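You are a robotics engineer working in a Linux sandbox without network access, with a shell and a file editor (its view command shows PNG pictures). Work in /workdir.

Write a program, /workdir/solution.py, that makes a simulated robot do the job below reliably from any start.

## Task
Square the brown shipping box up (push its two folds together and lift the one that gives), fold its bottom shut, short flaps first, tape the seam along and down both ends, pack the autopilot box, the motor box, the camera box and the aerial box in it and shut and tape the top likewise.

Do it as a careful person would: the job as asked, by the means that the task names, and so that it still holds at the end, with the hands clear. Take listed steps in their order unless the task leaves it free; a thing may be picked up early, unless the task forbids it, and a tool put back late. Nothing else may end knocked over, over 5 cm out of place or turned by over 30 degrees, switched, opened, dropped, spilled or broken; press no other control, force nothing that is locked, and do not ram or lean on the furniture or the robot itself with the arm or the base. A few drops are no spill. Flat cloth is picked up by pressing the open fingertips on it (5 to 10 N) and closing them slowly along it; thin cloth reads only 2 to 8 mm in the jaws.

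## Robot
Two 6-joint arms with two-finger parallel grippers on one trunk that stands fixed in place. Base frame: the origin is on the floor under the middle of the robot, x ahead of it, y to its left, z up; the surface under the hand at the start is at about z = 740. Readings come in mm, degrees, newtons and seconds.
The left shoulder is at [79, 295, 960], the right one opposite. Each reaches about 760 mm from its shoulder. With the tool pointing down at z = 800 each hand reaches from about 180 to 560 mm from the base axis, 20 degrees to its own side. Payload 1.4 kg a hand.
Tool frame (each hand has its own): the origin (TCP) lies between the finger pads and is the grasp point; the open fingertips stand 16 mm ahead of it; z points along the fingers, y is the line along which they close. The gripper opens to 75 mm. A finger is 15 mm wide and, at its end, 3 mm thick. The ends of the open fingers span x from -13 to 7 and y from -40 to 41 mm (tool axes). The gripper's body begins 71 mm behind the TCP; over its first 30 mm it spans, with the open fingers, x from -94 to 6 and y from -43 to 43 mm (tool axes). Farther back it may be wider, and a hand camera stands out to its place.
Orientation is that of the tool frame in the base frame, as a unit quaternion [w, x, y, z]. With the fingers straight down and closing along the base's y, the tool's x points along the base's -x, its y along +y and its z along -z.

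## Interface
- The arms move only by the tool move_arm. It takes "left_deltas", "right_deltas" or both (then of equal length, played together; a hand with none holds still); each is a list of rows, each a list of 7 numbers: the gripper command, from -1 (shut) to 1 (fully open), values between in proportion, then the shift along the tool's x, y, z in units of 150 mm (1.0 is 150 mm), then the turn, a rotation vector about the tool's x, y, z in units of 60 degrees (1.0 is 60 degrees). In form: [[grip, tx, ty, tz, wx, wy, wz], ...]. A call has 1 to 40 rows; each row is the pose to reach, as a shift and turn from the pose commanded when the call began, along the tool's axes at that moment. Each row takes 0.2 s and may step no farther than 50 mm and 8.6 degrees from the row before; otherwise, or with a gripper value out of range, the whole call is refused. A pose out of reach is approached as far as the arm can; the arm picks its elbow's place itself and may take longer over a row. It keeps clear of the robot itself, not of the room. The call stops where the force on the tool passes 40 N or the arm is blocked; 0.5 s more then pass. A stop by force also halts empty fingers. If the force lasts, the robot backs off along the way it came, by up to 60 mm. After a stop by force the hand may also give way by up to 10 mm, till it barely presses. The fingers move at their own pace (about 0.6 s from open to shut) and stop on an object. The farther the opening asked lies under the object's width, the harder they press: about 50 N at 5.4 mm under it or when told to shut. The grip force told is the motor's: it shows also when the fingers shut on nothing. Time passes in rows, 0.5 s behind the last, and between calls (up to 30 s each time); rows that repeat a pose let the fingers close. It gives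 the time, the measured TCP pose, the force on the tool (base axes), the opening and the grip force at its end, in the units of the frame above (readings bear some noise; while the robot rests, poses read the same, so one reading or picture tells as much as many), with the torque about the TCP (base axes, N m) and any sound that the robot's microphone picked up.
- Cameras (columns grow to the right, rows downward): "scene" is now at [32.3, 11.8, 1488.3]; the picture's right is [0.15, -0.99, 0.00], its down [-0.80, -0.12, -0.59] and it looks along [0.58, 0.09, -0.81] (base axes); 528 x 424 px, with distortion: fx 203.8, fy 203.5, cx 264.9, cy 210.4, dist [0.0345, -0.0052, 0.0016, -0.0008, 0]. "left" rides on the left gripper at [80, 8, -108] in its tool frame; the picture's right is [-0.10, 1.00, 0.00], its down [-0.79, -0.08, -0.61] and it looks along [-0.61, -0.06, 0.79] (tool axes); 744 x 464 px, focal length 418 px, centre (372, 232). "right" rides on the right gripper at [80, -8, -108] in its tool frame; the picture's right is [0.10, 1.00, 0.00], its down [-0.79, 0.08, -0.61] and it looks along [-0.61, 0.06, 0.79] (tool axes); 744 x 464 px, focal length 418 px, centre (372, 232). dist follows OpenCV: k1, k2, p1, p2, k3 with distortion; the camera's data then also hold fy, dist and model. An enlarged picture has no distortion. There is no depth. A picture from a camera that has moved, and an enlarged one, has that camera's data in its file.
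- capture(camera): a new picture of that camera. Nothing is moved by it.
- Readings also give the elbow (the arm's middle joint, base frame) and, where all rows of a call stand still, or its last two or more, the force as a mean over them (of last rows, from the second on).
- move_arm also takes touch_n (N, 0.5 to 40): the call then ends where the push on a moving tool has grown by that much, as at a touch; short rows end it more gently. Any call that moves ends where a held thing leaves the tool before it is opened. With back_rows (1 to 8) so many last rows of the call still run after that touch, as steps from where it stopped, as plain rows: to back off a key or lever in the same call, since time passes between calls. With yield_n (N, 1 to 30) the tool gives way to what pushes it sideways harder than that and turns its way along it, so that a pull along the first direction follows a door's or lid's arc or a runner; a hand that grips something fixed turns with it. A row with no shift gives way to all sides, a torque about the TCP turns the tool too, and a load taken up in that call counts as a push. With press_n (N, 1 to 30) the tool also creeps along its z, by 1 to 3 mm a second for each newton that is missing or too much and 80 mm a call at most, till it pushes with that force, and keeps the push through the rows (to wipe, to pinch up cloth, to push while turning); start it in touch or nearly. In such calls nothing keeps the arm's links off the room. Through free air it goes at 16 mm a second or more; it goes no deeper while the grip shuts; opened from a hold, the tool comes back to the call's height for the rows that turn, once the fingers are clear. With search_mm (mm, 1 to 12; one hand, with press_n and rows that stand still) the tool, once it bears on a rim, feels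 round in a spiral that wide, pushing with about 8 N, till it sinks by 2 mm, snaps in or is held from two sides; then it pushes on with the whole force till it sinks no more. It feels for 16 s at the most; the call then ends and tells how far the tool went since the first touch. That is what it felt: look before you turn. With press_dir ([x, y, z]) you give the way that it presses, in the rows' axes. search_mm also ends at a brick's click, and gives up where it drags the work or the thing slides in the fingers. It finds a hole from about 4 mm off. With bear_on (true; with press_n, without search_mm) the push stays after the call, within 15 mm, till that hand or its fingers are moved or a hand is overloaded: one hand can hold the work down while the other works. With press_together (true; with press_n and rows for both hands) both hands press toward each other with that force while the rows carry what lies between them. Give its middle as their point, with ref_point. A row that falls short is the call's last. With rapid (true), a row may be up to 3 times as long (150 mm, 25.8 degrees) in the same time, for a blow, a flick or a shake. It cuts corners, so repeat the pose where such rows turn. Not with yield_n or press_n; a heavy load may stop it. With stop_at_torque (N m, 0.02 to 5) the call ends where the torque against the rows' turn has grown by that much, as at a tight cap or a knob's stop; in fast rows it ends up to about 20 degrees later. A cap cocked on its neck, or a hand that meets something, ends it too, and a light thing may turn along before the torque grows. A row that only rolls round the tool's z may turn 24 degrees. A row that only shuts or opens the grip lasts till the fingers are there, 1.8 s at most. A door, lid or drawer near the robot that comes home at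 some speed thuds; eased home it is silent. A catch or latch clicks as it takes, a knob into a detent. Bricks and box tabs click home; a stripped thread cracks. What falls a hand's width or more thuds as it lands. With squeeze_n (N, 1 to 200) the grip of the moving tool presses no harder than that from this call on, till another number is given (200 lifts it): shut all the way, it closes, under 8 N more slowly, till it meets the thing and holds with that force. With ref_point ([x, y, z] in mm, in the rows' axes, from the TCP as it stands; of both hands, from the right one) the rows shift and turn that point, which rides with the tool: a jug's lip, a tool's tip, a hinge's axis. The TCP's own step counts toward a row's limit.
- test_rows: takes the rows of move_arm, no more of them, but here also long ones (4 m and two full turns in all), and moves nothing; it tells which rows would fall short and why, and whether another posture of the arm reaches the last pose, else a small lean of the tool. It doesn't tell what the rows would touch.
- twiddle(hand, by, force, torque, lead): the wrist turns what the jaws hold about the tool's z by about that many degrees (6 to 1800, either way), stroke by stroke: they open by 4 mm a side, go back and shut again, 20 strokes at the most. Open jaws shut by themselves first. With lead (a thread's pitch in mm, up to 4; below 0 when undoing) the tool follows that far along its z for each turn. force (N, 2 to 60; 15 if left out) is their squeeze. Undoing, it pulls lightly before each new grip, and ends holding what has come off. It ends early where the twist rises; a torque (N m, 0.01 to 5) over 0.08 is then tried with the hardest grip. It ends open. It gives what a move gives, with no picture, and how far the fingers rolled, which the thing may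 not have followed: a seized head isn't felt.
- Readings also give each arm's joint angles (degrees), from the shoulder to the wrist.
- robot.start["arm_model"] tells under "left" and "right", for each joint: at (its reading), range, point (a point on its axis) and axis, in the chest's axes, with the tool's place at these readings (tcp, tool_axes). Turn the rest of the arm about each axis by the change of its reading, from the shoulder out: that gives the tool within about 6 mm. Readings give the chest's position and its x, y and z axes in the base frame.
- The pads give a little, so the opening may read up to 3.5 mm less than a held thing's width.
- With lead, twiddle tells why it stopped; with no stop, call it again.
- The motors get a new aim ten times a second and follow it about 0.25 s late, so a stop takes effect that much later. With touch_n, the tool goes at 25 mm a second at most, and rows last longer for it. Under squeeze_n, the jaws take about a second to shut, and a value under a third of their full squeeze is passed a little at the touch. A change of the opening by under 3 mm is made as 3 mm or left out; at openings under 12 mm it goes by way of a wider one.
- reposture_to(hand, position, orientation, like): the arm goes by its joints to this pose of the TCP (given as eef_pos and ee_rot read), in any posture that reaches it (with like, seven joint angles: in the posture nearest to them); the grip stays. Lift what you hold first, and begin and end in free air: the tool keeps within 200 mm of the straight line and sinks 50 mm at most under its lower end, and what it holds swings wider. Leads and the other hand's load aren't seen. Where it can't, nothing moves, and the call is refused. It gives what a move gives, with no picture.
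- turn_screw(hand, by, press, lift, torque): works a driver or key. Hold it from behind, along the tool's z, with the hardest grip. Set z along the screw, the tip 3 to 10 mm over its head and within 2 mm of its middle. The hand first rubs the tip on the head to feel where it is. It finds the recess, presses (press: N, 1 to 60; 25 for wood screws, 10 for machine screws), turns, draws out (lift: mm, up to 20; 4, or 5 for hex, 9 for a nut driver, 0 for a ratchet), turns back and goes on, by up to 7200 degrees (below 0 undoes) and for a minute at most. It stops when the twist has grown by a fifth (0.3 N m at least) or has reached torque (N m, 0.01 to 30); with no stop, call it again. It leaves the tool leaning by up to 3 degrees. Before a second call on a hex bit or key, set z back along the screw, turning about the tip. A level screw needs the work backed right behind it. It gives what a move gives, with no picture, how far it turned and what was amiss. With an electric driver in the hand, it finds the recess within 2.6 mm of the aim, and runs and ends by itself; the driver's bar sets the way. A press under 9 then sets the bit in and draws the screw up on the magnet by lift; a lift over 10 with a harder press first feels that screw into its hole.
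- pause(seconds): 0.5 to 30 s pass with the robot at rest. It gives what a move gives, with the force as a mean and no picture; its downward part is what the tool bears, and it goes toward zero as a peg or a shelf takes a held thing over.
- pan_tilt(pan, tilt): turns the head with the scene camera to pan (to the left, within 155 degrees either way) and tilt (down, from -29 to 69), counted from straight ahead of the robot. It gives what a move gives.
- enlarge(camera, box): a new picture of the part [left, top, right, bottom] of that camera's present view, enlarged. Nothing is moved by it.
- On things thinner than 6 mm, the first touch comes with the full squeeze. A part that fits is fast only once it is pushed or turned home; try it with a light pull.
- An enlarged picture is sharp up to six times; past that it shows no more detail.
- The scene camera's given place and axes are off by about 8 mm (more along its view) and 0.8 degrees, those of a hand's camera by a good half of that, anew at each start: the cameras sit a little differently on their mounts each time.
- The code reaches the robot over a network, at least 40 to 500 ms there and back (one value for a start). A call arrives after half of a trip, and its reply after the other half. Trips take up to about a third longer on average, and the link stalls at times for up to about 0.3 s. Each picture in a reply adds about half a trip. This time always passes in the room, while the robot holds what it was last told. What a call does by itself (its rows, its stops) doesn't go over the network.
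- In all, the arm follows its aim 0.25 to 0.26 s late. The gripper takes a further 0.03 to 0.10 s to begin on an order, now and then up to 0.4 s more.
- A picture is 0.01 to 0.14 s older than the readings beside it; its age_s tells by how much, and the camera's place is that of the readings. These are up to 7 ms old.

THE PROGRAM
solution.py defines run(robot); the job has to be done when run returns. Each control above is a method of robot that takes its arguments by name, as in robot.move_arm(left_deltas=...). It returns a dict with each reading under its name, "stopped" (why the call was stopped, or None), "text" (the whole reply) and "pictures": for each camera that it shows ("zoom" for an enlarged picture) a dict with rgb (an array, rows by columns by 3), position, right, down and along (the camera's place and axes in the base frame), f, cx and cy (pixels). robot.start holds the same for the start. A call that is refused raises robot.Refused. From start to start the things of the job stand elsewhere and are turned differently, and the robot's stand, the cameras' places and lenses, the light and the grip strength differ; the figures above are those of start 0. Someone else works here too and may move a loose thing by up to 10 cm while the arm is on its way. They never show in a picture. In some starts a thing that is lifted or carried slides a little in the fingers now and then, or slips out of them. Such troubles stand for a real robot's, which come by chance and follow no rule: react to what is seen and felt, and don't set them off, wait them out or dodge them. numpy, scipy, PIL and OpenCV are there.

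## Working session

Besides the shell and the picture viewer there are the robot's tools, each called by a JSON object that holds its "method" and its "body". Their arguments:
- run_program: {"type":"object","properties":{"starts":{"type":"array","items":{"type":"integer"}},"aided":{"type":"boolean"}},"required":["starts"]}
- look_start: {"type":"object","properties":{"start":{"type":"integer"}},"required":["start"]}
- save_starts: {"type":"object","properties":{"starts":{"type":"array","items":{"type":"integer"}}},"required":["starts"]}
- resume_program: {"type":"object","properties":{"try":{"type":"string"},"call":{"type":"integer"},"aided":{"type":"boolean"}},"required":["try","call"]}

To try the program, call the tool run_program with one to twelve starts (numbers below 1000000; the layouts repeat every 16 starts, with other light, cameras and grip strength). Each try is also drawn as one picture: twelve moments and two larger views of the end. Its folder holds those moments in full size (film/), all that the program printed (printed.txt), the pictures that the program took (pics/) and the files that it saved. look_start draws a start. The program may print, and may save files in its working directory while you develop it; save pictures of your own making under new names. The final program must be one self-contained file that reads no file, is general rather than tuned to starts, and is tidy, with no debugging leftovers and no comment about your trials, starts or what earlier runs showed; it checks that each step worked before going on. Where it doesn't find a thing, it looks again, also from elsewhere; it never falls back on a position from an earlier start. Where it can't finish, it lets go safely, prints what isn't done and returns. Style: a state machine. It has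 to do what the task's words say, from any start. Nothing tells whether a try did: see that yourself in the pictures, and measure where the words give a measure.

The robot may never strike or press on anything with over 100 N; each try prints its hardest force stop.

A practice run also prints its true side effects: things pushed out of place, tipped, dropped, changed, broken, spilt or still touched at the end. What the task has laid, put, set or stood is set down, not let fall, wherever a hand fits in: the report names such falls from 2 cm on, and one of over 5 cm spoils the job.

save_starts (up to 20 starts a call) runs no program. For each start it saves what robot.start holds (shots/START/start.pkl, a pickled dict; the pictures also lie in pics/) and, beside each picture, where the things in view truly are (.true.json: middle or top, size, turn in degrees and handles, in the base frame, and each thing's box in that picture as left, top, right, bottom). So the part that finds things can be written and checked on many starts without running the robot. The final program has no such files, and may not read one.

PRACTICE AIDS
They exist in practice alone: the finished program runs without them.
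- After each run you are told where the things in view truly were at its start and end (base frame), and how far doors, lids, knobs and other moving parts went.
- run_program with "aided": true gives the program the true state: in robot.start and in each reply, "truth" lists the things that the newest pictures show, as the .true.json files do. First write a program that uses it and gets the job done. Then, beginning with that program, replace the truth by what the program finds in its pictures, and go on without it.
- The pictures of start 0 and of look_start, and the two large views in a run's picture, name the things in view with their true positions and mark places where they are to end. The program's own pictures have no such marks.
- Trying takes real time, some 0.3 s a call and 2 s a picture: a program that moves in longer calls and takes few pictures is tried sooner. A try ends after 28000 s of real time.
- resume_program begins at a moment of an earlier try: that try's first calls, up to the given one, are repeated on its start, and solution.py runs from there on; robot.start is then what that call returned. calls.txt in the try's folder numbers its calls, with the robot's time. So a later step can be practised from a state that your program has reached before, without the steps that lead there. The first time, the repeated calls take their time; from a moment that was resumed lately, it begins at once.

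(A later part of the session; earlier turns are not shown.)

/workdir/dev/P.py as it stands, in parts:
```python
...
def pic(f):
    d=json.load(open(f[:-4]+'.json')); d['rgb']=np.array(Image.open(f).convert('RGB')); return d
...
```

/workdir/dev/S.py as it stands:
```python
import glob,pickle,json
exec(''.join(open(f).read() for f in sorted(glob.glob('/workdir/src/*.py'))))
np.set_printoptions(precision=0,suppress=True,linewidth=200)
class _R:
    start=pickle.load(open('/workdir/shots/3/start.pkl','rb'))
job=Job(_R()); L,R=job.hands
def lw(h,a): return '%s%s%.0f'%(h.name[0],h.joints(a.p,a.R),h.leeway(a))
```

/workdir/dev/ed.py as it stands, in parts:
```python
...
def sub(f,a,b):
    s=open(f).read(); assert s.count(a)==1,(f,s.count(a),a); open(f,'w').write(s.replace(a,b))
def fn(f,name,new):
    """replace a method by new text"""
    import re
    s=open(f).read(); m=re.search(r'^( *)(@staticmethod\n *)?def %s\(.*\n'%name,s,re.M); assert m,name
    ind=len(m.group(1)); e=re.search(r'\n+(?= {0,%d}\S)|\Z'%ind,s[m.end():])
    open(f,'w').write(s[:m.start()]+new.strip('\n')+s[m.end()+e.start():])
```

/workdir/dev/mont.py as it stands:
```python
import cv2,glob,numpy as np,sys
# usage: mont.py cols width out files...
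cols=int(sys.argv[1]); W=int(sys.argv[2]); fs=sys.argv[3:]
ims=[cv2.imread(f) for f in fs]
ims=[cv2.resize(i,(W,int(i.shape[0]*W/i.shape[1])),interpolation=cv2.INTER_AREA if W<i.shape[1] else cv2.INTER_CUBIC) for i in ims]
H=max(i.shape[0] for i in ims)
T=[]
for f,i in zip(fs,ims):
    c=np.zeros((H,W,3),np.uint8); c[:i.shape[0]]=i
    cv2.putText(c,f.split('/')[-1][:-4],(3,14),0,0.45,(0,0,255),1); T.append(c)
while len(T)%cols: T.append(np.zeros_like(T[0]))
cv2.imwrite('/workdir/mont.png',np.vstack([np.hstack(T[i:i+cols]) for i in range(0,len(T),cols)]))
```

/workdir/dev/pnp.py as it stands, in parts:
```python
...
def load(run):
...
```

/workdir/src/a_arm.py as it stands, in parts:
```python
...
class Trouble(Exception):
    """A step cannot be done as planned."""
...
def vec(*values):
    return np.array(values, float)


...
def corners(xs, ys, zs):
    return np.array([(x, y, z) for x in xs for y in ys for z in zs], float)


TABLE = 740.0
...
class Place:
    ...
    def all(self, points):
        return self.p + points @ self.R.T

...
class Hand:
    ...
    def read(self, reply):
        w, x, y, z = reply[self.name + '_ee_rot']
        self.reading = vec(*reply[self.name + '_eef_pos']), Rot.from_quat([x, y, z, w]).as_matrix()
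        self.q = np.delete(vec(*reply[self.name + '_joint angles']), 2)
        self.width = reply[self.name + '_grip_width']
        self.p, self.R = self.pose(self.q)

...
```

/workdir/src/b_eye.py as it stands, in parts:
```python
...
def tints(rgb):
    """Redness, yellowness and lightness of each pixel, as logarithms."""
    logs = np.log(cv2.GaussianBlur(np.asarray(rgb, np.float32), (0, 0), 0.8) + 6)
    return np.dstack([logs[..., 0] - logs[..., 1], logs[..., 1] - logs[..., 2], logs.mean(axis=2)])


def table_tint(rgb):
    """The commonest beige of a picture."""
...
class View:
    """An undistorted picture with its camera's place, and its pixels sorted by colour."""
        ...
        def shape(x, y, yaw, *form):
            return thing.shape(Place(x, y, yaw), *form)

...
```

```bash
cd /workdir; cat src/b_eye.py; cat dev/z_dev.py
```

```text
# ---------------------------------------------------------------- the things of the job

LENGTH, WIDTH, WALL, FLAP, CARD = 220.0, 150.0, 101.0, 76.0, 3.5
ITEMS = {'autopilot': ('blue', (95, 54, 30)), 'motor': ('red', (53, 53, 40)),
         'camera': ('yellow', (65, 45, 35)), 'aerial': ('green', (85, 36, 30))}
ROLL, HANDLE, ROLLER = vec(37, 8, 0), vec(-45, -17, 0), vec(142, -51, 0)
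GUN_MIDDLE = 29.0


def tube(place, shear, far):
    """The box on a long wall, whose middle is the place: its end walls raised by `shear`, its far flaps `far` long."""
    lower = corners((-LENGTH / 2, LENGTH / 2), (2 - WALL / 2 - FLAP, WALL / 2 + far - 2), (1,))
    return [place.all(np.r_[lower, lower + (WIDTH * cos(shear), 0, WIDTH * sin(shear) + CARD)])]


def carton(place, rim, short=0.0, right=0.0, left=0.0):
    """The box standing with its rim at this height, its short and its two long upper flaps turned in by these angles."""
    u, v, flap = LENGTH / 2, WIDTH / 2, FLAP - 2
    solids = [corners((-u, u), (-v, v), (0, rim))]
    for s, long in ((1, left), (-1, right)):
        solids.append(np.r_[corners((s * u,), (4 - v, v - 4), (rim - CARD,)),
                            corners((s * (u - flap * sin(short)),), (4 - v, v - 4), (rim - CARD + flap * cos(short),))])
        solids.append(np.r_[corners((4 - u, u - 4), (s * v,), (rim,)),
                            corners((4 - u, u - 4), (s * (v - flap * sin(long)),), (rim + flap * cos(long),))])
    return [place.all(solid) for solid in solids]


def cuboid(place, length, width, height, lift=0.0):
    return [place.all(corners((-length / 2, length / 2), (-width / 2, width / 2), (lift, lift + height)))]


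def gun(place):
    roll = [ROLL + (54.5 * cos(a), 54.5 * sin(a), z) for a in range(0, 360, 20) for z in (5, 53)]
    return [place.all(np.array(roll)), place.all(corners((-153, -23), (-28, -6), (4, 36)))]


class Thing:
    """A thing on the table: its outline is shape(place, *form), and it looks the same when turned by `period`."""

    def __init__(self, name, colour, shape, form=(), period=180):
        self.name, self.colour, self.shape, self.form, self.period = name, colour, shape, form, period
        self.place = None

    def solids(self, place=None):
        return self.shape(place or self.place, *self.form)

    def block(self, place=None):
        return Block(place or self.place, self.solids(place))


# ---------------------------------------------------------------- pictures

def tints(rgb):
    """Redness, yellowness and lightness of each pixel, as logarithms."""
    logs = np.log(cv2.GaussianBlur(np.asarray(rgb, np.float32), (0, 0), 0.8) + 6)
    return np.dstack([logs[..., 0] - logs[..., 1], logs[..., 1] - logs[..., 2], logs.mean(axis=2)])


def table_tint(rgb):
    """The commonest beige of a picture."""
    pixels = tints(rgb)[::3, ::3].reshape(-1, 3)
    tint = vec(0.09, 0.19, 5.0)
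    for radius in (0.09, 0.07, 0.05, 0.05):
        alike = (np.linalg.norm(pixels[:, :2] - tint[:2], axis=1) < radius) & (pixels[:, 2] > 4.2)
        if alike.sum() > 200:
            tint = np.median(pixels[alike], axis=0)
    return tint


class View:
    """An undistorted picture with its camera's place, and its pixels sorted by colour."""

    def __init__(self, picture, table, shift=(0, 0, 0), twist=np.eye(3)):
        self.origin = vec(*picture['position']) + shift
        self.axes = twist @ np.column_stack([picture['right'], picture['down'], picture['along']])
        self.f, self.centre = picture['f'], vec(picture['cx'], picture['cy'])
        red, yellow, self.light = np.moveaxis(tints(picture['rgb']) - table, 2, 0)
        self.warmth, self.hidden = red + yellow, np.zeros(red.shape, bool)
        self.colour = {'blue': yellow < -0.45, 'green': (red < -0.35) & (yellow > -0.45),
                       'red': (red > 0.4) & (yellow < 0.2), 'yellow': (yellow > 0.55) & (red < 0.19),
                       'orange': (yellow > 0.38) & (red > 0.19), 'straw': (yellow > 0.28) & (red < yellow / 2),
                       'brown': (self.warmth > 0.14) & (red > 0.04) & (red < 0.4) & (yellow > 0.02) & (yellow < 0.38),
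                       'beige': (np.hypot(red, yellow) < 0.1) & (self.light > -0.7)}
        self.colour['dark'] = (self.light < -0.6) & (np.abs(self.warmth + 0.15) < 0.25)

    def pixels(self, points):
        seen = (points - self.origin) @ self.axes
        return self.centre + self.f * seen[..., :2] / np.maximum(seen[..., 2:], 20.0)

    def on_level(self, pixel, z):
        ray = self.axes @ np.r_[(pixel - self.centre) / self.f, 1]
        return self.origin + ray * (z - self.origin[2]) / ray[2]

    def scale(self, point):
        """Pixels to a millimetre at a point."""
        return self.f / max((point - self.origin) @ self.axes[:, 2], 20.0)

    def sample(self, image, points):
        where = self.pixels(points).astype(np.float32)
        return cv2.remap(image.astype(np.float32), where[..., 0], where[..., 1], cv2.INTER_LINEAR)

    def cover(self, solids):
        mask = np.zeros(self.light.shape, np.uint8)
        for solid in solids:
            cv2.fillConvexPoly(mask, cv2.convexHull(np.int32(self.pixels(solid) * 16)), 1, shift=4)
        return mask

    def hide_arms(self, hands):
        mask = self.hidden.astype(np.uint8)
        for h in hands:
            joints = forward(h.side, h.q + h.zero)[2][1:5] + h.offset
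            for a, b, radius in zip(joints, joints[1:], (62, 56, 45)):
                ends = [tuple(int(v) for v in self.pixels(p)) for p in (a, b)]
                cv2.line(mask, *ends, 1, int(2 * radius * max(self.scale(a), self.scale(b))))
        self.hidden = mask > 0

    def hide(self, solids, margin):
        size = 2 * int(margin * self.scale(solids[0][0])) + 1
        self.hidden = self.hidden | (cv2.dilate(self.cover(solids), np.ones((size, size), np.uint8)) > 0)

    def any(self, *colours):
        return np.any([self.colour[c] for c in colours], axis=0)

    def votes(self, colour, scale):
        """For each pixel, how far it speaks for (up to 1) or against (down to -1) a thing of this colour."""
        printed = ('blue', 'green', 'red', 'yellow')
        if colour == 'brown':
            votes = np.where(self.any('brown', 'orange'), 1.0, np.where(self.any('dark', *printed), 0.0, -1.0))
        elif colour == 'orange':
            votes = np.where(self.any('orange', 'red'), 1.0, np.where(self.any('dark'), 0.0, -1.0))
        else:
            own = cv2.morphologyEx(self.any(colour).astype(np.uint8), cv2.MORPH_OPEN, np.ones((2, 2)))
            near = cv2.distanceTransform(1 - own, cv2.DIST_L2, 3) < 20 * scale
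            label = near & ((self.warmth < -0.13) | self.any('straw') & (colour == 'yellow'))
            votes = np.where(self.any(colour), 1.0, np.where(label, 0.7, -0.3))
            votes = np.where(self.any('beige', *(c for c in printed if c != colour)), -1.0, votes)
            votes = np.where(self.any('dark'), 0.0, votes)
            votes = np.where(binary_fill_holes(votes > 0), np.maximum(votes, 0.7), votes)
        return (votes * ~self.hidden).astype(np.float32)

    def fit(self, votes, shape, guess, steps):
        """The numbers for which the outline of shape(*numbers) takes in the most votes, by a pattern search."""
        def score(numbers):
            mask = self.cover(shape(*numbers))
            return cv2.mean(votes, mask)[0] * cv2.countNonZero(mask)

        best = vec(*guess)
        top, moves = score(best), [move for move in np.diag(vec(*steps)) if move.any()]
        moves += [a + s * b for i, a in enumerate(moves) for b in moves[:i] for s in (1, -1)]
        for size in (1, 0.5, 0.25, 0.12, 0.06):
            for _ in range(15):
                before = top
                for trial in (s * size * move for move in moves for s in (1, -1)):
                    value = score(best + trial)
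                    if value > top:
                        best, top = best + trial, value
                if top == before:
                    break
        return best, top

    def agreement(self, votes, solids):
        """How well an outline suits the votes, from 0 to 1: full inside, empty just outside, and mostly in sight."""
        inside = self.cover(solids)
        rim = int(2 * max(3, 8 * self.scale(solids[0].mean(axis=0))) + 1)
        around = cv2.dilate(inside, np.ones((rim, rim), np.uint8)) > inside
        inner = (inside > 0) & ~(cv2.erode(inside, np.ones((rim, rim), np.uint8)) > 0)
        good = np.sum(votes[inner] > 0) + np.sum(votes[around] < 0)
        bad = np.sum(votes[inner] < -0.5) + np.sum(votes[around] > 0)
        return good / max(good + bad, 0.4 * (inner.sum() + around.sum()), 1)

    def find(self, thing, seeds, loose=()):
        """The best fit of a thing from these places, with steps `loose` for its form: (agreement, place, form)."""
        def shape(x, y, yaw, *form):
            return thing.shape(Place(x, y, yaw), *form)

        if not seeds:
            return 0.0, None, None
        votes = self.votes(thing.colour, self.scale(seeds[0].p))
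        steps = (14, 14, 8) + (loose or (0,) * len(thing.form))
        fits = [self.fit(votes, shape, (s.x, s.y, s.yaw, *thing.form), steps) for s in seeds]
        best = max(fits, key=lambda fit: fit[1])[0]
        return self.agreement(votes, shape(*best)), Place(*best[:3]), tuple(best[3:])

    def blobs(self, colour, z, least):
        """The middles, at height z, of the patches of a colour that are over `least` mm2, largest first."""
        mask = cv2.morphologyEx((self.colour[colour] & ~self.hidden).astype(np.uint8), cv2.MORPH_CLOSE, np.ones((3, 3)))
        _, _, stats, middles = cv2.connectedComponentsWithStats(mask)
        points = [self.on_level(m, z) for m in middles[1:]]
        found = [(area / self.scale(p) ** 2, p) for area, p in zip(stats[1:, cv2.CC_STAT_AREA], points)]
        found.sort(key=lambda blob: -blob[0])
        return [p for area, p in found if area > least and 130 < p[0] < 850 and abs(p[1]) < 850]

    def patches(self, mask):
        """The outlines of a mask's larger patches, as they would lie on the table."""
        outlines = cv2.findContours(mask.astype(np.uint8), cv2.RETR_EXTERNAL, cv2.CHAIN_APPROX_SIMPLE)[0]
        return [np.array([self.on_level(pixel, TABLE) for pixel in cv2.convexHull(outline)[:, 0]])
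                for outline in outlines if 25 < cv2.contourArea(outline) < 1500]

    def fingertip(self, hand):
        """The pixel where the shut fingers of a hand end, or None."""
        tip, along = hand.point(), hand.R[:, 2]
        guess, scale = self.pixels(tip), self.scale(tip)
        ahead = unit(self.pixels(tip + along) - guess)
        grey = ((self.light < -0.45) & (self.warmth < 0.0) & (self.warmth > -0.5)).astype(np.uint8)
        labels = cv2.connectedComponents(cv2.morphologyEx(grey, cv2.MORPH_OPEN, np.ones((2, 2))))[1]
        root = labels[self.cover([hand.p + corners((-40, 0), (-12, 12), (-70, -45)) @ hand.R.T]) > 0]
        if not root.any():
            return None
        spots = np.argwhere(labels == np.bincount(root[root > 0]).argmax())[:, ::-1] - 0.5
        spots = spots[np.linalg.norm(spots - guess, axis=1) < 62 * scale]
        if len(spots) < 50:
            return None
        reach = spots @ ahead
        end = spots[reach > reach.max() - 2.0 * scale]
        pointed = np.ptp(end @ (ahead[1], -ahead[0])) < 20 * scale and np.linalg.norm(end.mean(axis=0) - guess) < 48 * scale
        return end.mean(axis=0) + ahead * scale if pointed else None


USUAL_ERRORS = np.r_[5, 5, 6, 0.5, 0.5, 0.5, [0.6, 0.7, 0.7, 3, 2.3, 1.8, 2, 3, 2] * 2]


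class Eye:
    """Takes pictures, and corrects the scene camera's place by where it has seen the fingertips."""

    def __init__(self, robot, hands):
        self.robot, self.hands = robot, hands
        self.shift, self.twist, self.tints, self.whole = np.zeros(3), np.eye(3), {}, None

    def turn(self, pan, tilt):
        self.robot.pan_tilt(pan=pan, tilt=tilt)
        picture = self.robot.capture(camera='scene')['pictures']['scene']
        self.tints['scene'] = table_tint(picture['rgb'])
        self.whole = View(picture, self.tints['scene'])

    def look(self, points, margin):
        """An enlarged scene picture that holds these points."""
        spots = self.whole.pixels(np.atleast_2d(points))
        size = vec(*self.whole.light.shape[::-1])
        room = margin * self.whole.scale(np.atleast_2d(points).mean(axis=0))
        half = size * min(np.max((np.ptp(spots, axis=0) / 2 + room) / size), 0.5)
        middle = np.clip((spots.min(axis=0) + spots.max(axis=0)) / 2, half, size - half)
        reply = self.robot.enlarge(camera='scene', box=[int(v) for v in np.r_[middle - half, middle + half]])
        view = View(reply['pictures']['zoom'], self.tints['scene'], self.shift, self.twist)
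        view.hide_arms(self.hands)
        return view

    def from_hand(self, hand):
        picture = self.robot.capture(camera=hand.name)['pictures'][hand.name]
        twist, lens = hand.R @ hand.reading[1].T, vec(*picture['position'])
        tint = self.tints.setdefault(hand.name, table_tint(picture['rgb']))
        return View(picture, tint, hand.p + twist @ (lens - hand.reading[0]) - lens, twist)

    def calibrate(self, sightings):
        """Fits the errors of the camera's place and of the arms' joints to sightings (view, hand, joint angles, pixel).

        An arm's readings are taken to be nearly right where its tool points down, straight ahead of the shoulder."""
        def arm(x, hand):
            zero, rest = np.split(x[6:].reshape(2, 9)[self.hands.index(hand)], [6])
            ahead = vec(400, 300 * hand.side, 800)
            return zero, rest + ahead - forward(hand.side, inverse(hand.side, ahead, DOWN)[0] + zero)[0]

        def misses(x):
            twist, arms = Rot.from_rotvec(np.radians(x[3:6])).as_matrix(), {h: arm(x, h) for h in self.hands}
            errors = []
            for view, hand, q, pixel in sightings:
                p, R = forward(hand.side, q + arms[hand][0])[:2]
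                seen = (p + R @ (1, 2 * hand.side, 15) + arms[hand][1] - view.origin - x[:3]) @ twist @ view.axes
                errors.append((seen[:2] - (pixel - view.centre) * seen[2] / view.f) / 1.5)
            return np.r_[np.ravel([e / (1 + e @ e / 4) ** 0.3 for e in errors]), x / USUAL_ERRORS]

        x = least_squares(misses, np.zeros(24)).x
        self.shift, self.twist = x[:3], Rot.from_rotvec(np.radians(x[3:6])).as_matrix()
        for hand in self.hands:
            hand.adjust(*arm(x, hand))

# ================================================================ development only
import base64, pickle, re, sys, traceback, zlib
np.set_printoptions(precision=1, suppress=True, linewidth=200)
_LOG, _ST = open('log.txt', 'w'), open('state.txt', 'w')
DEV = dict(n=0, t=0.0, truth={}, reply=None)


def log(*a):
    s = ' '.join(str(x) for x in a)
    print(re.sub(r'-0\b(?!\.\d)', '0', re.sub(r' +', ' ', s.replace('. ', ' ').replace('.]', ']'))).replace('[ ', '['), file=_LOG, flush=True)


class Counted:
    def __init__(self, robot):
        self._r, self.start, self.Refused = robot, robot.start, robot.Refused

    def __getattr__(self, name):
        def call(**k):
            out = getattr(self._r, name)(**k)
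            DEV['n'] += 1; DEV['t'] = out.get('clock', DEV['t']); DEV['reply'] = out
            odd = [l for l in out.get('text', '').splitlines() if re.search('short|reach|clear of|limit|slid|gave way|backed', l) and not out.get('stopped')]
            if odd: log('   TEXT #%d' % DEV['n'], ' | '.join(odd)[:260])
            if 'truth' in out:
                DEV['truth'] = {t['name'].replace('brown shipping box', 'B').replace(' flap', '').replace(' bottom', '_b').replace(' top', '_t'): t for t in out['truth']}
            return out
        return call


def freeze(o):
    if isinstance(o, np.ndarray): return ('nd', o.tolist(), str(o.dtype))
    if isinstance(o, np.generic): return o.item()
    if isinstance(o, (Place, Aim, Thing, Grasp)): return ('obj', type(o).__name__, freeze(vars(o)))
    if isinstance(o, Stretch): return ('fn', next(k for k, v in globals().items() if v is o))
    if callable(o): return ('fn', o.__name__)
    if isinstance(o, dict): return {k: freeze(v) for k, v in o.items()}
    if isinstance(o, list): return [freeze(v) for v in o]
    if isinstance(o, tuple): return ('tu', [freeze(v) for v in o])
    return o


def thaw(o):
    if isinstance(o, dict): return {k: thaw(v) for k, v in o.items()}
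    if isinstance(o, list): return [thaw(v) for v in o]
    if isinstance(o, tuple):
        if o[0] == 'nd': return np.array(o[1], o[2])
        if o[0] == 'fn': return globals()[o[1]]
        if o[0] == 'tu': return tuple(thaw(v) for v in o[1])
        x = object.__new__(globals()[o[1]]); vars(x).update(thaw(o[2])); return x
    return o


def dump(job, state):
    d = dict(job={k: v for k, v in vars(job).items() if k not in ('rig', 'left', 'right', 'hands', 'eye', 'held', 'visits') and not callable(v)},
             held=job.held and job.held.name, hands=[vars(h) for h in job.hands], eye={k: getattr(job.eye, k) for k in ('shift', 'twist', 'tints')})
    print(DEV['n'], state, base64.b64encode(zlib.compress(pickle.dumps(freeze(d), 2))).decode(), file=_ST, flush=True)


def angles():
    return ' '.join('%s=%.0f' % (n[2:].replace(' wall', 'W'), t['now']) for n, t in sorted(DEV['truth'].items()) if abs(t.get('now', 0)) > 2.5 and n not in ('B back wall', 'B right wall'))


def true_place(thing):
    T = DEV['truth']
    if thing.name == 'shipping box':
        if thing.shape is carton:
            t = T.get('B inside'); b = T.get('B')
            if t: return Place(*t['top'][:2], t['yaw'])
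            return None
        t = T.get('B')
    else:
        t = T.get(next((k for k in T if 'tape gun' in k), '') if thing.name == 'tape gun' else thing.name + ' box')
    return t and Place(*t['centre'][:2], t['yaw'])


def instrument(job):
    rig = job.rig
    go, glance, find, cal, tipf = rig.go, job.glance, View.find, job.eye.calibrate, View.fingertip

    def go2(*legs, **k):
        ok = go(*legs, **k)
        fr = [f for f in traceback.extract_stack()[:-1] if f.name not in ('do', 'travel', 'go2', 'approach')][-1]
        used = [h for h in job.hands if any(h in getattr(l, 'aims', l) for l in legs)]
        r = DEV['reply']
        if fr.name == 'press_roller':
            st = sys._getframe(1).f_locals['stretch']; e = job.right.error() @ job.box.place.R
            log('     roll #%d' % DEV['n'], 's%.0f' % job.progress(st), 'e', np.round(e), 'd%.0f' % job.drift, 'F', np.round(np.array(r['right_contact_force']) @ job.box.place.R), rig.heard.replace('heard: ', '!'), sys._getframe(3).f_code.co_name if sys._getframe(2).f_code.co_name != 'roll' else '') if rig.heard or sys._getframe(2).f_code.co_name != 'roll' or abs(e @ st.inward) > 3 else 0
        elif fr.name not in ('settle', 'park', 'stand_aside') or not ok or rig.heard: log('    .%s:%d #%d t%.0f' % (fr.name, fr.lineno, DEV['n'], DEV['t']), *('%s%s e%s r%.0f F%s w%.0f' % (h.name[0].upper(), np.round(h.point(h.aim.at)), np.round(h.error()), np.degrees(Rot.from_matrix(h.R.T @ h.aim.R).magnitude()), np.round(r[h.name + '_contact_force']), h.width) for h in used),
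            rig.heard.replace('heard: ', '!'), '' if ok else 'STOP ' + str(rig.stopped)[:200])
        return ok

    def snap(tag='', cams=()):
        job.eye.look(np.concatenate(job.box.solids()), 90)
        r = DEV['reply']
        log('   snap #%d' % DEV['n'], tag, angles(), {k: DEV['truth']['B'].get(k) for k in ('centre', 'yaw', 'tilt')} if 'B' in DEV['truth'] else '', *('q%s T%s' % (np.round(h.q), r[h.name + '_torque']) for h in job.hands if h.name + '_torque' in r))
        for c in cams: rig.robot.capture(camera=c)
    globals()['snap'] = snap

    def find2(self, thing, seeds, loose=()):
        out = find(self, thing, seeds, loose)
        DEV['fit'] = out; DEV['agree'] = DEV.get('agree', []) + [round(float(out[0]), 2)]
        return out

    def glance2(thing, *a, **k):
        DEV['agree'] = []
        ok = glance(thing, *a, **k)
        p, t = thing.place, true_place(thing)
        err = 'err(%.0f %.0f %.0f)' % (p.x - t.x, p.y - t.y, wrap(p.yaw - t.yaw, min(thing.period, 180))) if t else ''
        log('  see #%d' % DEV['n'], thing.name.split()[0], 'ok' if ok else 'NO', DEV['agree'], '(%.0f %.0f %.0f)' % (p.x, p.y, p.yaw), np.round(thing.form) if thing is job.box else '', err, angles() if thing is job.box else '')
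        return ok

    def confirm2(thing, hand=job.left):
        DEV['agree'] = []; was = thing.place
        try: return confirm(thing)
        finally:
            p, t = DEV['fit'][1], true_place(thing)
            log('  hand #%d' % DEV['n'], thing.name.split()[0], DEV['agree'], 'vs scene (%.0f %.0f %.0f)' % (p.x - was.x, p.y - was.y, wrap(p.yaw - was.yaw, 180)), t and 'err(%.0f %.0f %.0f)' % (p.x - t.x, p.y - t.y, wrap(p.yaw - t.yaw, thing.period)))
    confirm, job.sight = job.sight, confirm2

    def cal2(s):
        cal(s)
        e = job.eye
        tips = [h.posed(q).point() for v, h, q, px in s]
        res = [(v.pixels(v.origin + (t - v.origin - e.shift) @ e.twist) - px) / v.scale(t) for (v, h, q, px), t in zip(s, tips)]
        pickle.dump([(dict(origin=v.origin, axes=v.axes, f=v.f, centre=v.centre), h.side, q, px) for v, h, q, px in s], open('cal.pkl', 'wb'))
        log('  cal', len(s), 'shift', e.shift, 'twist', np.degrees(Rot.from_matrix(e.twist).as_rotvec()), 'zero', *(h.zero for h in job.hands), 'off', *(h.offset for h in job.hands), 'res', np.round(np.ravel(res)))

    def tip2(self, hand):
        px = tipf(self, hand)
        log('    tip #%d' % DEV['n'], hand.name, px, None if px is None else (px - self.pixels(hand.point())) / self.scale(hand.point()))
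        return px

    rig.go, job.glance, View.find, job.eye.calibrate, View.fingertip = go2, glance2, find2, cal2, tip2

    def staged(name, fn):
        def state():
            if name in STOP_AT and DEV.setdefault('seen', {}).get(name, 0) >= STOP_AT[name]:
                dump(job, name); log('== stop before', name, '#%d t%.0f' % (DEV['n'], DEV['t'])); return None
            DEV.setdefault('seen', {})[name] = DEV.get('seen', {}).get(name, 0) + 1
            dump(job, name); log('== %s #%d t%.0f' % (name, DEV['n'], DEV['t']))
            try:
                return fn()
            except Exception as e:
                log('!! %s' % type(e).__name__, str(e)[:250], [(f.name, f.lineno) for f in traceback.extract_tb(e.__traceback__)][1:])
                if DEV.setdefault('tr', []).append(1) or len(DEV['tr']) > STOP_AT.get('!', 99): return None
                raise
        return state
    for name in STATES:
        if hasattr(job, name): setattr(job, name, staged(name, getattr(job, name)))


STATES = 'calibrate survey clear drag square check_square overbend stand check_stand short_flaps ready_gun swivel long_flaps hold tape tape_seam tape_end turn turn_over check_over pack stow_gun finish let_go'.split()


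def run(robot):
    job = Job(Counted(robot)); state = 'calibrate'
    if robot.start.get('clock', 0) > 1:
        R = [(r, thaw(pickle.loads(zlib.decompress(base64.b64decode(r[2]))))) for r in RESUME]
        r, d = min(R, key=lambda r: sum(np.linalg.norm(v['reading'][0] - h.reading[0]) for h, v in zip(job.hands, r[1]['hands'])))
        DEV['n'], state = int(r[0]), r[1]
        vars(job).update(d['job']); vars(job.eye).update(d['eye'])
        job.held = next((t for t in job.loose + [job.gun, job.box] if t.name == d['held']), None)
        for h, v in zip(job.hands, d['hands']): vars(h).update(v); h.bulk = np.reshape(h.bulk, (-1, 4))
        job.eye.turn(*HEAD)
        if not isinstance(job.taping, dict): job.taping = {'bottom': job.taping, 'top': Place(450, -115, -36)}
        for k, v in vars(Job(robot)).items(): vars(job).setdefault(k, v)
    instrument(job)
    job.run(state)
    log('== end #%d t%.0f' % (DEV['n'], DEV['t']))
```

```bash
cd /workdir; ls -d */071* 071* 2>/dev/null; cat dev/lg.py | head -30; d=$(ls -d */071_start17 2>/dev/null || ls -d 071_start17); cat $d/log.txt | cut -c1-220 | head -60
```

```text
runs/071_start16
runs/071_start17
runs/071_start18
runs/071_start19
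runs/071_start21
runs/071_start22
# lg.py RUN FROM TO : log lines between calls, compact
import sys,re
L=open('/workdir/runs/%s/log.txt'%sys.argv[1]).read().splitlines(); a,b=int(sys.argv[2]),int(sys.argv[3]); n=0
for l in L:
    m=re.search(r'#(\d+)',l); n=int(m[1]) if m else n
    if a<=n<=b and not l.startswith(' .withdraw') and not l.startswith(' .relax'):
        l=re.sub(r'np.float64|dict_values','',l); l=re.sub(r'(\.\d\d)\d+',r'\1',l); l=re.sub(r' t\d+','',l); l=re.sub(r'; the commanded pose.*','',l); l=re.sub(r':\d+ #',' #',l); l=l.replace(' w0 ',' ').replace("'centre': ",'').replace('.0,',',')
        print(l[:170].rstrip())
== calibrate #0 t0
 .calibrate:993 #3 t4 L[421 69 969] e[1 -1 -1] r1 F[-1 0 -1] w0 R[418 -149 971] e[-2 1 1] r0 F[-4 0 -1] w0 
 tip #4 left None None
 tip #5 right [279 229.4] [8.1 7.8]
 .calibrate:993 #6 t7 L[421 159 832] e[1 -1 2] r0 F[0 -1 1] w0 R[421 -240 831] e[1 0 1] r0 F[0 1 1] w0 
 tip #7 left [247 211.5] [-10.3 -2.8]
 tip #8 right [275.5 225.5] [5.8 7.1]
 .calibrate:993 #9 t10 L[329 359 899] e[-1 -1 -1] r1 F[1 3 -1] w0 R[329 -442 898] e[-1 -2 -2] r0 F[1 -4 0] w0 
 tip #10 left None None
 tip #11 right [278.3 230 ] [2.7 9.5]
 .calibrate:993 #12 t14 L[510 69 830] e[0 -1 0] r0 F[-1 0 1] w0 R[510 -146 831] e[0 4 1] r0 F[-1 -1 1] w0 
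 tip #13 left [296.6 242.6] [19.4 16.1]
 tip #14 right [282.6 235.7] [8.6 11.1]
 .calibrate:993 #15 t17 L[330 70 901] e[0 0 1] r0 F[0 0 2] w0 R[333 -149 901] e[3 1 1] r0 F[3 1 -3] w0 
 tip #16 left None None
 tip #17 right None None
 .calibrate:993 #18 t21 L[419 258 970] e[-1 -2 0] r1 F[2 0 0] w0 R[419 -338 969] e[-1 2 -1] r0 F[0 1 -2] w0 
 tip #19 left [295.5 224.4] [24.2 5.2]
 tip #20 right [277.2 230.3] [5.2 9.7]
 .calibrate:993 #21 t25 L[329 71 970] e[-1 1 0] r1 F[0 -1 -1] w0 R[330 -151 971] e[0 -1 1] r0 F[0 -1 0] w0 
 tip #22 left None None
 tip #23 right [307.3 175.3] [24 -23.3]
 .calibrate:993 #24 t28 L[513 70 901] e[3 0 1] r0 F[-7 -1 -1] w0 R[510 -151 901] e[0 -1 1] r0 F[-7 2 -1] w0 
 tip #25 left [275 228.4] [6.8 8.8]
 tip #26 right [276.7 217.2] [5.2 2.5]
 cal 11 shift [0.9 3.5 6 ] twist [0 -0.3 0.4] zero [0.3 -0.1 0.3 5.3 -1 -0.4] [-0.1 -0.1 0.2 0.2 -1 -2.1] off [23.2 2 -5.1] [2.3 0.4 -0.4] res [-3 -1 19 6 -1 -1 0 -3 -10 -5 -2 -2 1 -1 -2 0 -21 28 1 1 0 2]
== survey #26 t28
 .withdraw:868 #27 t35 L[180 478 973] e[-1 0 1] r0 F[0 2 0] w0 R[84 -524 975] e[1 0 -1] r0 F[0 -3 2] w0 
 .withdraw:868 #28 t36 L[180 478 973] e[-1 0 1] r0 F[1 1 1] w0 R[83 -524 975] e[0 0 -1] r0 F[0 -2 0] w0 
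 see #30 tape ok [0.8] (427 -656 340) err(7 -3 0) 
 .withdraw:868 #32 t38 L[180 478 973] e[-1 0 1] r0 F[1 2 2] w0 R[83 -524 975] e[0 0 -1] r0 F[0 -2 1] w0 
!! Trouble the shipping box is not to be seen [('survey', 1010), ('locate', 931)]
== let_go #33 t38
 .relax:1773 #34 t40 L[179 478 973] e[-1 0 0] r0 F[0 1 1] w0 R[83 -523 974] e[0 0 0] r0 F[0 -2 1] w0 
== survey #34 t40
 .withdraw:868 #35 t41 L[180 478 973] e[-2 -1 1] r0 F[0 0 1] w0 R[83 -522 975] e[-1 1 -1] r0 F[2 -1 0] w0 
 see #36 tape ok [0.8, 0.8] (428 -656 340) err(8 -3 0) 
 .withdraw:868 #38 t43 L[180 478 973] e[-2 -1 1] r0 F[0 0 0] w0 R[83 -522 975] e[0 1 -1] r0 F[1 1 0] w0 
!! Trouble the shipping box is not to be seen [('survey', 1010), ('locate', 931)]
== let_go #39 t43
 .relax:1773 #40 t45 L[179 478 973] e[0 0 0] r0 F[1 1 1] w0 R[82 -522 975] e[-1 0 0] r0 F[0 0 -1] w0 
== survey #40 t45
 .withdraw:868 #41 t46 L[181 478 972] e[-1 -1 0] r0 F[0 2 1] w0 R[82 -522 975] e[-1 2 -1] r0 F[1 1 -2] w0 
 see #42 tape ok [0.8, 0.8] (429 -657 340) err(9 -4 0) 
 .withdraw:868 #44 t48 L[181 478 972] e[0 0 0] r0 F[0 2 1] w0 R[82 -522 975] e[-1 2 -1] r0 F[0 1 -2] w0 
!! Trouble the shipping box is not to be seen [('survey', 1010), ('locate', 931)]
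== let_go #45 t48
 .relax:1773 #46 t50 L[181 478 972] e[0 0 0] r0 F[0 2 0] w0 R[82 -522 975] e[0 0 0] r0 F[1 1 -1] w0 
== survey #46 t50
 .withdraw:868 #47 t51 L[181 478 972] e[0 0 0] r0 F[1 0 0] w0 R[82 -522 976] e[-1 1 0] r0 F[0 1 0] w0 
 see #48 tape ok [0.8, 0.8] (428 -657 340) err(8 -4 0) 
 .withdraw:868 #50 t53 L[181 478 972] e[0 0 0] r0 F[1 0 0] w0 R[82 -522 975] e[-1 1 0] r0 F[1 1 -1] w0 
!! Trouble the shipping box is not to be seen [('survey', 1010), ('locate', 931)]
== let_go #51 t53
 .relax:1773 #52 t54 L[181 478 972] e[0 0 0] r0 F[0 -1 -1] w0 R[82 -522 976] e[0 0 0] r0 F[-1 2 -2] w0 
== survey #52 t54
 .withdraw:868 #53 t55 L[181 478 972] e[0 0 0] r0 F[0 1 1] w0 R[82 -523 976] e[-1 1 0] r0 F[0 1 -2] w0 
 see #54 tape ok [0.8] (428 -657 340) err(8 -4 0) 
 .withdraw:868 #56 t57 L[181 478 972] e[0 0 0] r0 F[0 0 1] w0 R[82 -523 976] e[-1 1 0] r0 F[0 0 -1] w0 
!! Trouble the shipping box is not to be seen [('survey', 1010), ('locate', 931)]
```

```bash
cd /workdir; cat dev/P.py; cat dev/pn.py; ls runs/071_start17/pics | head -30; python3 dev/pn.py 071_start17 2; python3 dev/pn.py 071_start17 31
```

```text
exec(open('/workdir/dev/S.py').read())
from PIL import Image
np.set_printoptions(precision=1)
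def pic(f):
    d=json.load(open(f[:-4]+'.json')); d['rgb']=np.array(Image.open(f).convert('RGB')); return d
def draw(v,d,solids,out='/workdir/mont.png'):
    im=d['rgb'].copy()
    for s in solids: cv2.polylines(im,[cv2.convexHull(np.int32(v.pixels(s)))],True,(255,0,255),1)
    Image.fromarray(im).save(out)
"""pn.py TRY CALL -> picture files taken at that call"""
import sys,glob,json,re
t,c=sys.argv[1],int(sys.argv[2])
calls=[l.split() for l in open(f'/workdir/runs/{t}/calls.txt') if l[0].isdigit()]
k=sum(1 for l in calls if int(l[0])<=c and l[3] in ('enlarge','capture'))
P=sorted(f for f in glob.glob(f'/workdir/runs/{t}/pics/*.png') if '/000_' not in f)
print(P[k-1])
000_left.json
000_left.png
000_right.json
000_right.png
000_scene.json
000_scene.png
002_scene.json
002_scene.png
004_zoom.json
004_zoom.png
005_zoom.json
005_zoom.png
008_zoom.json
008_zoom.png
009_zoom.json
009_zoom.png
011_zoom.json
011_zoom.png
012_zoom.json
012_zoom.png
015_zoom.json
015_zoom.png
016_zoom.json
016_zoom.png
018_zoom.json
018_zoom.png
019_zoom.json
019_zoom.png
022_zoom.json
022_zoom.png
/workdir/runs/071_start17/pics/002_scene.png
/workdir/runs/071_start17/pics/036_zoom.png
```

```bash
cd /workdir; cat > /tmp/t.py <<'E'
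exec(open('/workdir/dev/P.py').read())
import glob
for r in sorted(glob.glob('runs/07[01]_*')):
    f=sorted(glob.glob(r+'/pics/00[12]_scene.png'))
    if f: print(r, np.round(table_tint(pic(f[0])['rgb']),3).tolist())
E
python3 /tmp/t.py; python3 dev/mont.py 2 700 runs/071_start17/pics/002_scene.png runs/071_start17/pics/036_zoom.png
```

```text
runs/070_start1 [0.07400000095367432, 0.17299999296665192, 4.818999767303467]
runs/070_start11 [0.10000000149011612, 0.2290000021457672, 4.940999984741211]
runs/070_start14 [0.07500000298023224, 0.16099999845027924, 5.165999889373779]
runs/070_start2 [0.10000000149011612, 0.17499999701976776, 5.066999912261963]
runs/070_start6 [0.10100000351667404, 0.19200000166893005, 4.889999866485596]
runs/071_start16 [0.061000000685453415, 0.11800000071525574, 5.185999870300293]
runs/071_start17 [0.09600000083446503, 0.2630000114440918, 4.797999858856201]
runs/071_start18 [0.10300000011920929, 0.16899999976158142, 5.010000228881836]
runs/071_start19 [0.07199999690055847, 0.15800000727176666, 5.196000099182129]
runs/071_start21 [0.07400000095367432, 0.1420000046491623, 5.169000148773193]
runs/071_start22 [0.054999999701976776, 0.17499999701976776, 4.948999881744385]
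```

View /workdir/mont.png

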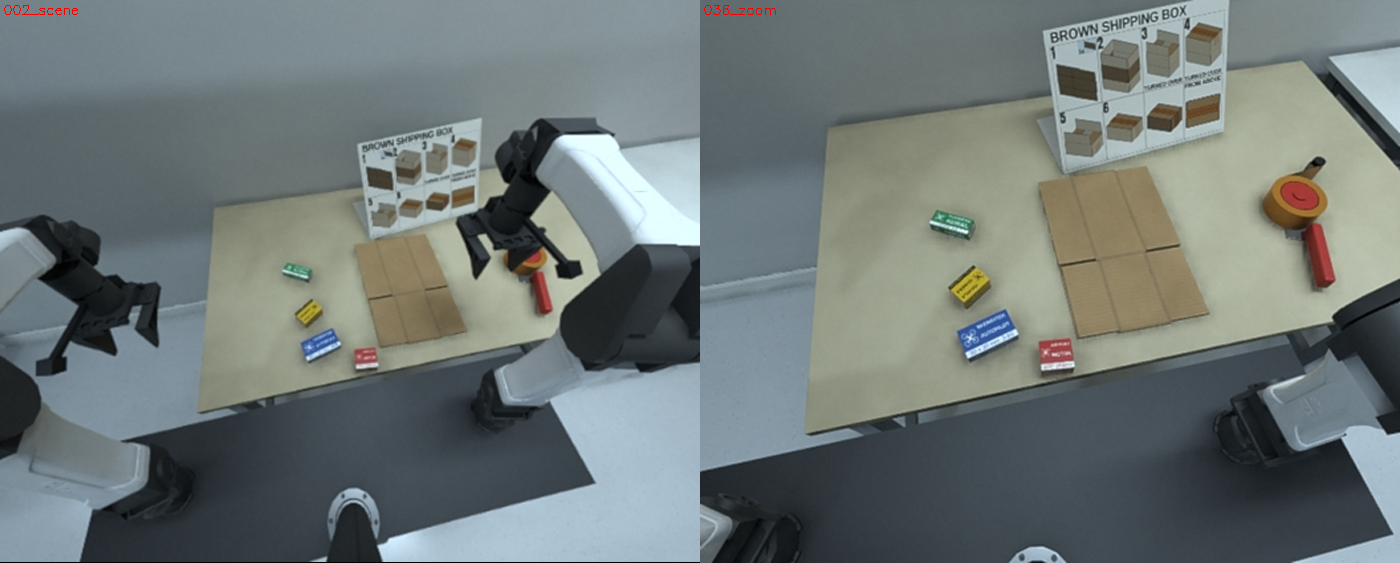

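{"method": "save_starts", "body": {"starts": [100,101,102,103,104,105,106,107,108,109,110,111,112,113,114,115,116,117,118,119]}}

```text
shots/100: start.pkl, pics/000_scene.true.json, pics/000_right.true.json, pics/000_left.true.json
shots/101: start.pkl, pics/000_scene.true.json, pics/000_right.true.json, pics/000_left.true.json
shots/102: start.pkl, pics/000_scene.true.json, pics/000_right.true.json, pics/000_left.true.json
shots/103: start.pkl, pics/000_scene.true.json, pics/000_right.true.json, pics/000_left.true.json
shots/104: start.pkl, pics/000_scene.true.json, pics/000_right.true.json, pics/000_left.true.json
shots/105: start.pkl, pics/000_scene.true.json, pics/000_right.true.json, pics/000_left.true.json
shots/106: start.pkl, pics/000_scene.true.json, pics/000_right.true.json, pics/000_left.true.json
shots/107: start.pkl, pics/000_scene.true.json, pics/000_right.true.json, pics/000_left.true.json
shots/108: start.pkl, pics/000_scene.true.json, pics/000_right.true.json, pics/000_left.true.json
shots/109: start.pkl, pics/000_scene.true.json, pics/000_right.true.json, pics/000_left.true.json
shots/110: start.pkl, pics/000_scene.true.json, pics/000_right.true.json, pics/000_left.true.json
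shots/111: start.pkl, pics/000_scene.true.json, pics/000_right.true.json, pics/000_left.true.json
shots/112: start.pkl, pics/000_scene.true.json, pics/000_right.true.json, pics/000_left.true.json
shots/113: start.pkl, pics/000_scene.true.json, pics/000_right.true.json, pics/000_left.true.json
shots/114: start.pkl, pics/000_scene.true.json, pics/000_right.true.json, pics/000_left.true.json
shots/115: start.pkl, pics/000_scene.true.json, pics/000_right.true.json, pics/000_left.true.json
shots/116: start.pkl, pics/000_scene.true.json, pics/000_right.true.json, pics/000_left.true.json
shots/117: start.pkl, pics/000_scene.true.json, pics/000_right.true.json, pics/000_left.true.json
shots/118: start.pkl, pics/000_scene.true.json, pics/000_right.true.json, pics/000_left.true.json
shots/119: start.pkl, pics/000_scene.true.json, pics/000_right.true.json, pics/000_left.true.json
```

```bash
cd /workdir; cat dev/S.py | head -30; cat dev/ed.py
```

```text
import glob,pickle,json
exec(''.join(open(f).read() for f in sorted(glob.glob('/workdir/src/*.py'))))
np.set_printoptions(precision=0,suppress=True,linewidth=200)
class _R:
    start=pickle.load(open('/workdir/shots/3/start.pkl','rb'))
job=Job(_R()); L,R=job.hands
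def lw(h,a): return '%s%s%.0f'%(h.name[0],h.joints(a.p,a.R),h.leeway(a))
A,B,C,D,M,Z='src/a_arm.py','src/b_eye.py','src/c_job.py','src/d_job.py','src/e_main.py','dev/z_dev.py'
import os; os.chdir('/workdir')
def sub(f,a,b):
    s=open(f).read(); assert s.count(a)==1,(f,s.count(a),a); open(f,'w').write(s.replace(a,b))
def fn(f,name,new):
    """replace a method by new text"""
    import re
    s=open(f).read(); m=re.search(r'^( *)(@staticmethod\n *)?def %s\(.*\n'%name,s,re.M); assert m,name
    ind=len(m.group(1)); e=re.search(r'\n+(?= {0,%d}\S)|\Z'%ind,s[m.end():])
    open(f,'w').write(s[:m.start()]+new.strip('\n')+s[m.end()+e.start():])
```

```bash
cd /workdir; python3 - <<'E'
exec(open('/workdir/dev/ed.py').read())
fn(B,'table_tint','''
def table_tint(picture):
    """The commonest light colour where a picture looks at the middle of the table."""
    view = View(picture, 0)
    spots = np.int32(view.pixels(corners(range(330, 720, 14), range(-680, 400, 14), (TABLE,))))
    spots = spots[np.all((spots >= 0) & (spots < view.light.shape[::-1]), axis=1)]
    pixels = tints(picture['rgb'])[spots[:, 1], spots[:, 0]]
    pixels = pixels[(pixels[:, 2] > 4.2) & (pixels[:, 1] > 0.03)]
    if not len(pixels):
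        raise Trouble('the table is not to be seen')
    alike = np.linalg.norm(pixels[:, None, :2] - pixels[:, :2], axis=2) < 0.04
    return np.median(pixels[alike[alike.sum(axis=1).argmax()]], axis=0)
''')
sub(B,"table_tint(picture['rgb'])\n        self.whole","table_tint(picture)\n        self.whole")
sub(B,"""        tint = self.tints.setdefault(hand.name, table_tint(picture['rgb']))
        return View(picture, tint, hand""","""        return View(picture, table_tint(picture), hand""")
E
cat > /tmp/t.py <<'E'
exec(open('/workdir/dev/P.py').read())
import glob
np.set_printoptions(precision=2)
def old(rgb):
    pixels = tints(rgb)[::3, ::3].reshape(-1, 3)
    tint = vec(0.09, 0.19, 5.0)
    for radius in (0.09, 0.07, 0.05, 0.05):
        alike = (np.linalg.norm(pixels[:, :2] - tint[:2], axis=1) < radius) & (pixels[:, 2] > 4.2)
        if alike.sum() > 200: tint = np.median(pixels[alike], axis=0)
    return tint
for r in sorted(glob.glob('runs/07[01]_*')):
    f=sorted(glob.glob(r+'/pics/00[12]_scene.png'))
    if f: p=pic(f[0]); print(r[5:], old(p['rgb']), table_tint(p))
for n in list(range(16))+list(range(100,120)):
    s=pickle.load(open('shots/%d/start.pkl'%n,'rb'))['pictures']
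    o=[]
    for c in ('scene','left'):
        p=s[c]; t=table_tint(p); d=old(p['rgb'])-t
        o.append('%s%s'%(t, ' OLD OFF %s'%d if np.abs(d[:2]).max()>0.03 else ''))
    print(n,*o)
E
python3 /tmp/t.py
```

```text
070_start1 [0.07 0.17 4.82] [0.07 0.17 4.86]
070_start11 [0.1  0.23 4.94] [0.1  0.23 4.99]
070_start14 [0.07 0.16 5.17] [0.07 0.16 5.2 ]
070_start2 [0.1  0.17 5.07] [0.1  0.17 5.14]
070_start6 [0.1  0.19 4.89] [0.1  0.19 4.91]
071_start16 [0.06 0.12 5.19] [0.06 0.12 5.24]
071_start17 [0.1  0.26 4.8 ] [-0.03  0.12  5.04]
071_start18 [0.1  0.17 5.01] [0.1  0.17 5.02]
071_start19 [0.07 0.16 5.2 ] [0.07 0.16 5.22]
071_start21 [0.07 0.14 5.17] [0.07 0.14 5.21]
071_start22 [0.06 0.18 4.95] [0.06 0.18 4.94]
0 [0.11 0.23 5.01] [0.1  0.23 4.86]
1 [0.07 0.17 4.86] [0.05 0.17 4.88]
2 [0.1  0.17 5.15] [0.13 0.2  5.2 ]
3 [0.09 0.18 5.23] [0.1  0.17 5.12]
4 [0.13 0.21 5.26] [0.11 0.22 5.29]
5 [0.09 0.18 4.93] [0.08 0.17 5.01]
6 [0.1  0.19 4.9 ] [0.07 0.19 5.11]
7 [0.06 0.16 5.24] [0.1  0.2  5.01]
8 [0.12 0.21 5.2 ] [0.09 0.21 5.13]
9 [0.05 0.15 4.98] [0.02 0.13 5.21]
10 [0.08 0.17 5.06] [0.08 0.2  5.15]
11 [0.1  0.23 4.97] [0.08 0.19 4.93]
12 [0.06 0.18 5.03] [0.11 0.22 4.96]
13 [0.08 0.19 5.06] [0.08 0.17 4.93]
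14 [0.07 0.16 5.22] [0.07 0.18 5.07]
15 [0.13 0.23 5.03] [0.13 0.24 5.21]
100 [0.15 0.25 4.96] OLD OFF [-0.06 -0.17 -0.12] [0.14 0.24 5.1 ]
101 [0.12 0.21 5.12] [0.2  0.26 5.09] OLD OFF [-0.06 -0.15 -0.27]
102 [0.03 0.18 4.95] [0.07 0.19 4.97]
103 [0.1  0.24 5.03] [0.09 0.22 5.19]
104 [0.06 0.19 5.32] [0.07 0.2  5.32]
105 [0.12 0.17 5.19] [0.1  0.17 5.09]
106 [0.07 0.19 5.04] [0.08 0.2  5.16]
107 [0.16 0.27 4.94] OLD OFF [-0.07 -0.19 -0.13] [0.1  0.25 4.95]
108 [0.12 0.18 5.01] [0.11 0.2  5.16]
109 [0.07 0.18 5.25] [0.09 0.17 5.37]
110 [0.18 0.28 4.99] OLD OFF [-0.06 -0.17 -0.18] [0.09 0.25 4.97]
111 [0.05 0.17 5.05] [0.13 0.21 5.06]
112 [0.08 0.2  5.04] [0.07 0.19 5.07]
113 [0.1  0.16 5.17] [0.11 0.18 5.18]
114 [0.07 0.18 5.1 ] [0.08 0.19 5.03]
115 [0.12 0.23 5.11] [0.09 0.21 5.19]
116 [0.06 0.17 5.07] [0.12 0.21 5.21]
117 [0.11 0.19 5.16] [0.09 0.19 5.27]
118 [0.17 0.24 5.03] OLD OFF [-0.07 -0.18  0.05] [0.07 0.17 4.98]
119 [0.06 0.18 5.17] [0.04 0.16 5.37]
```

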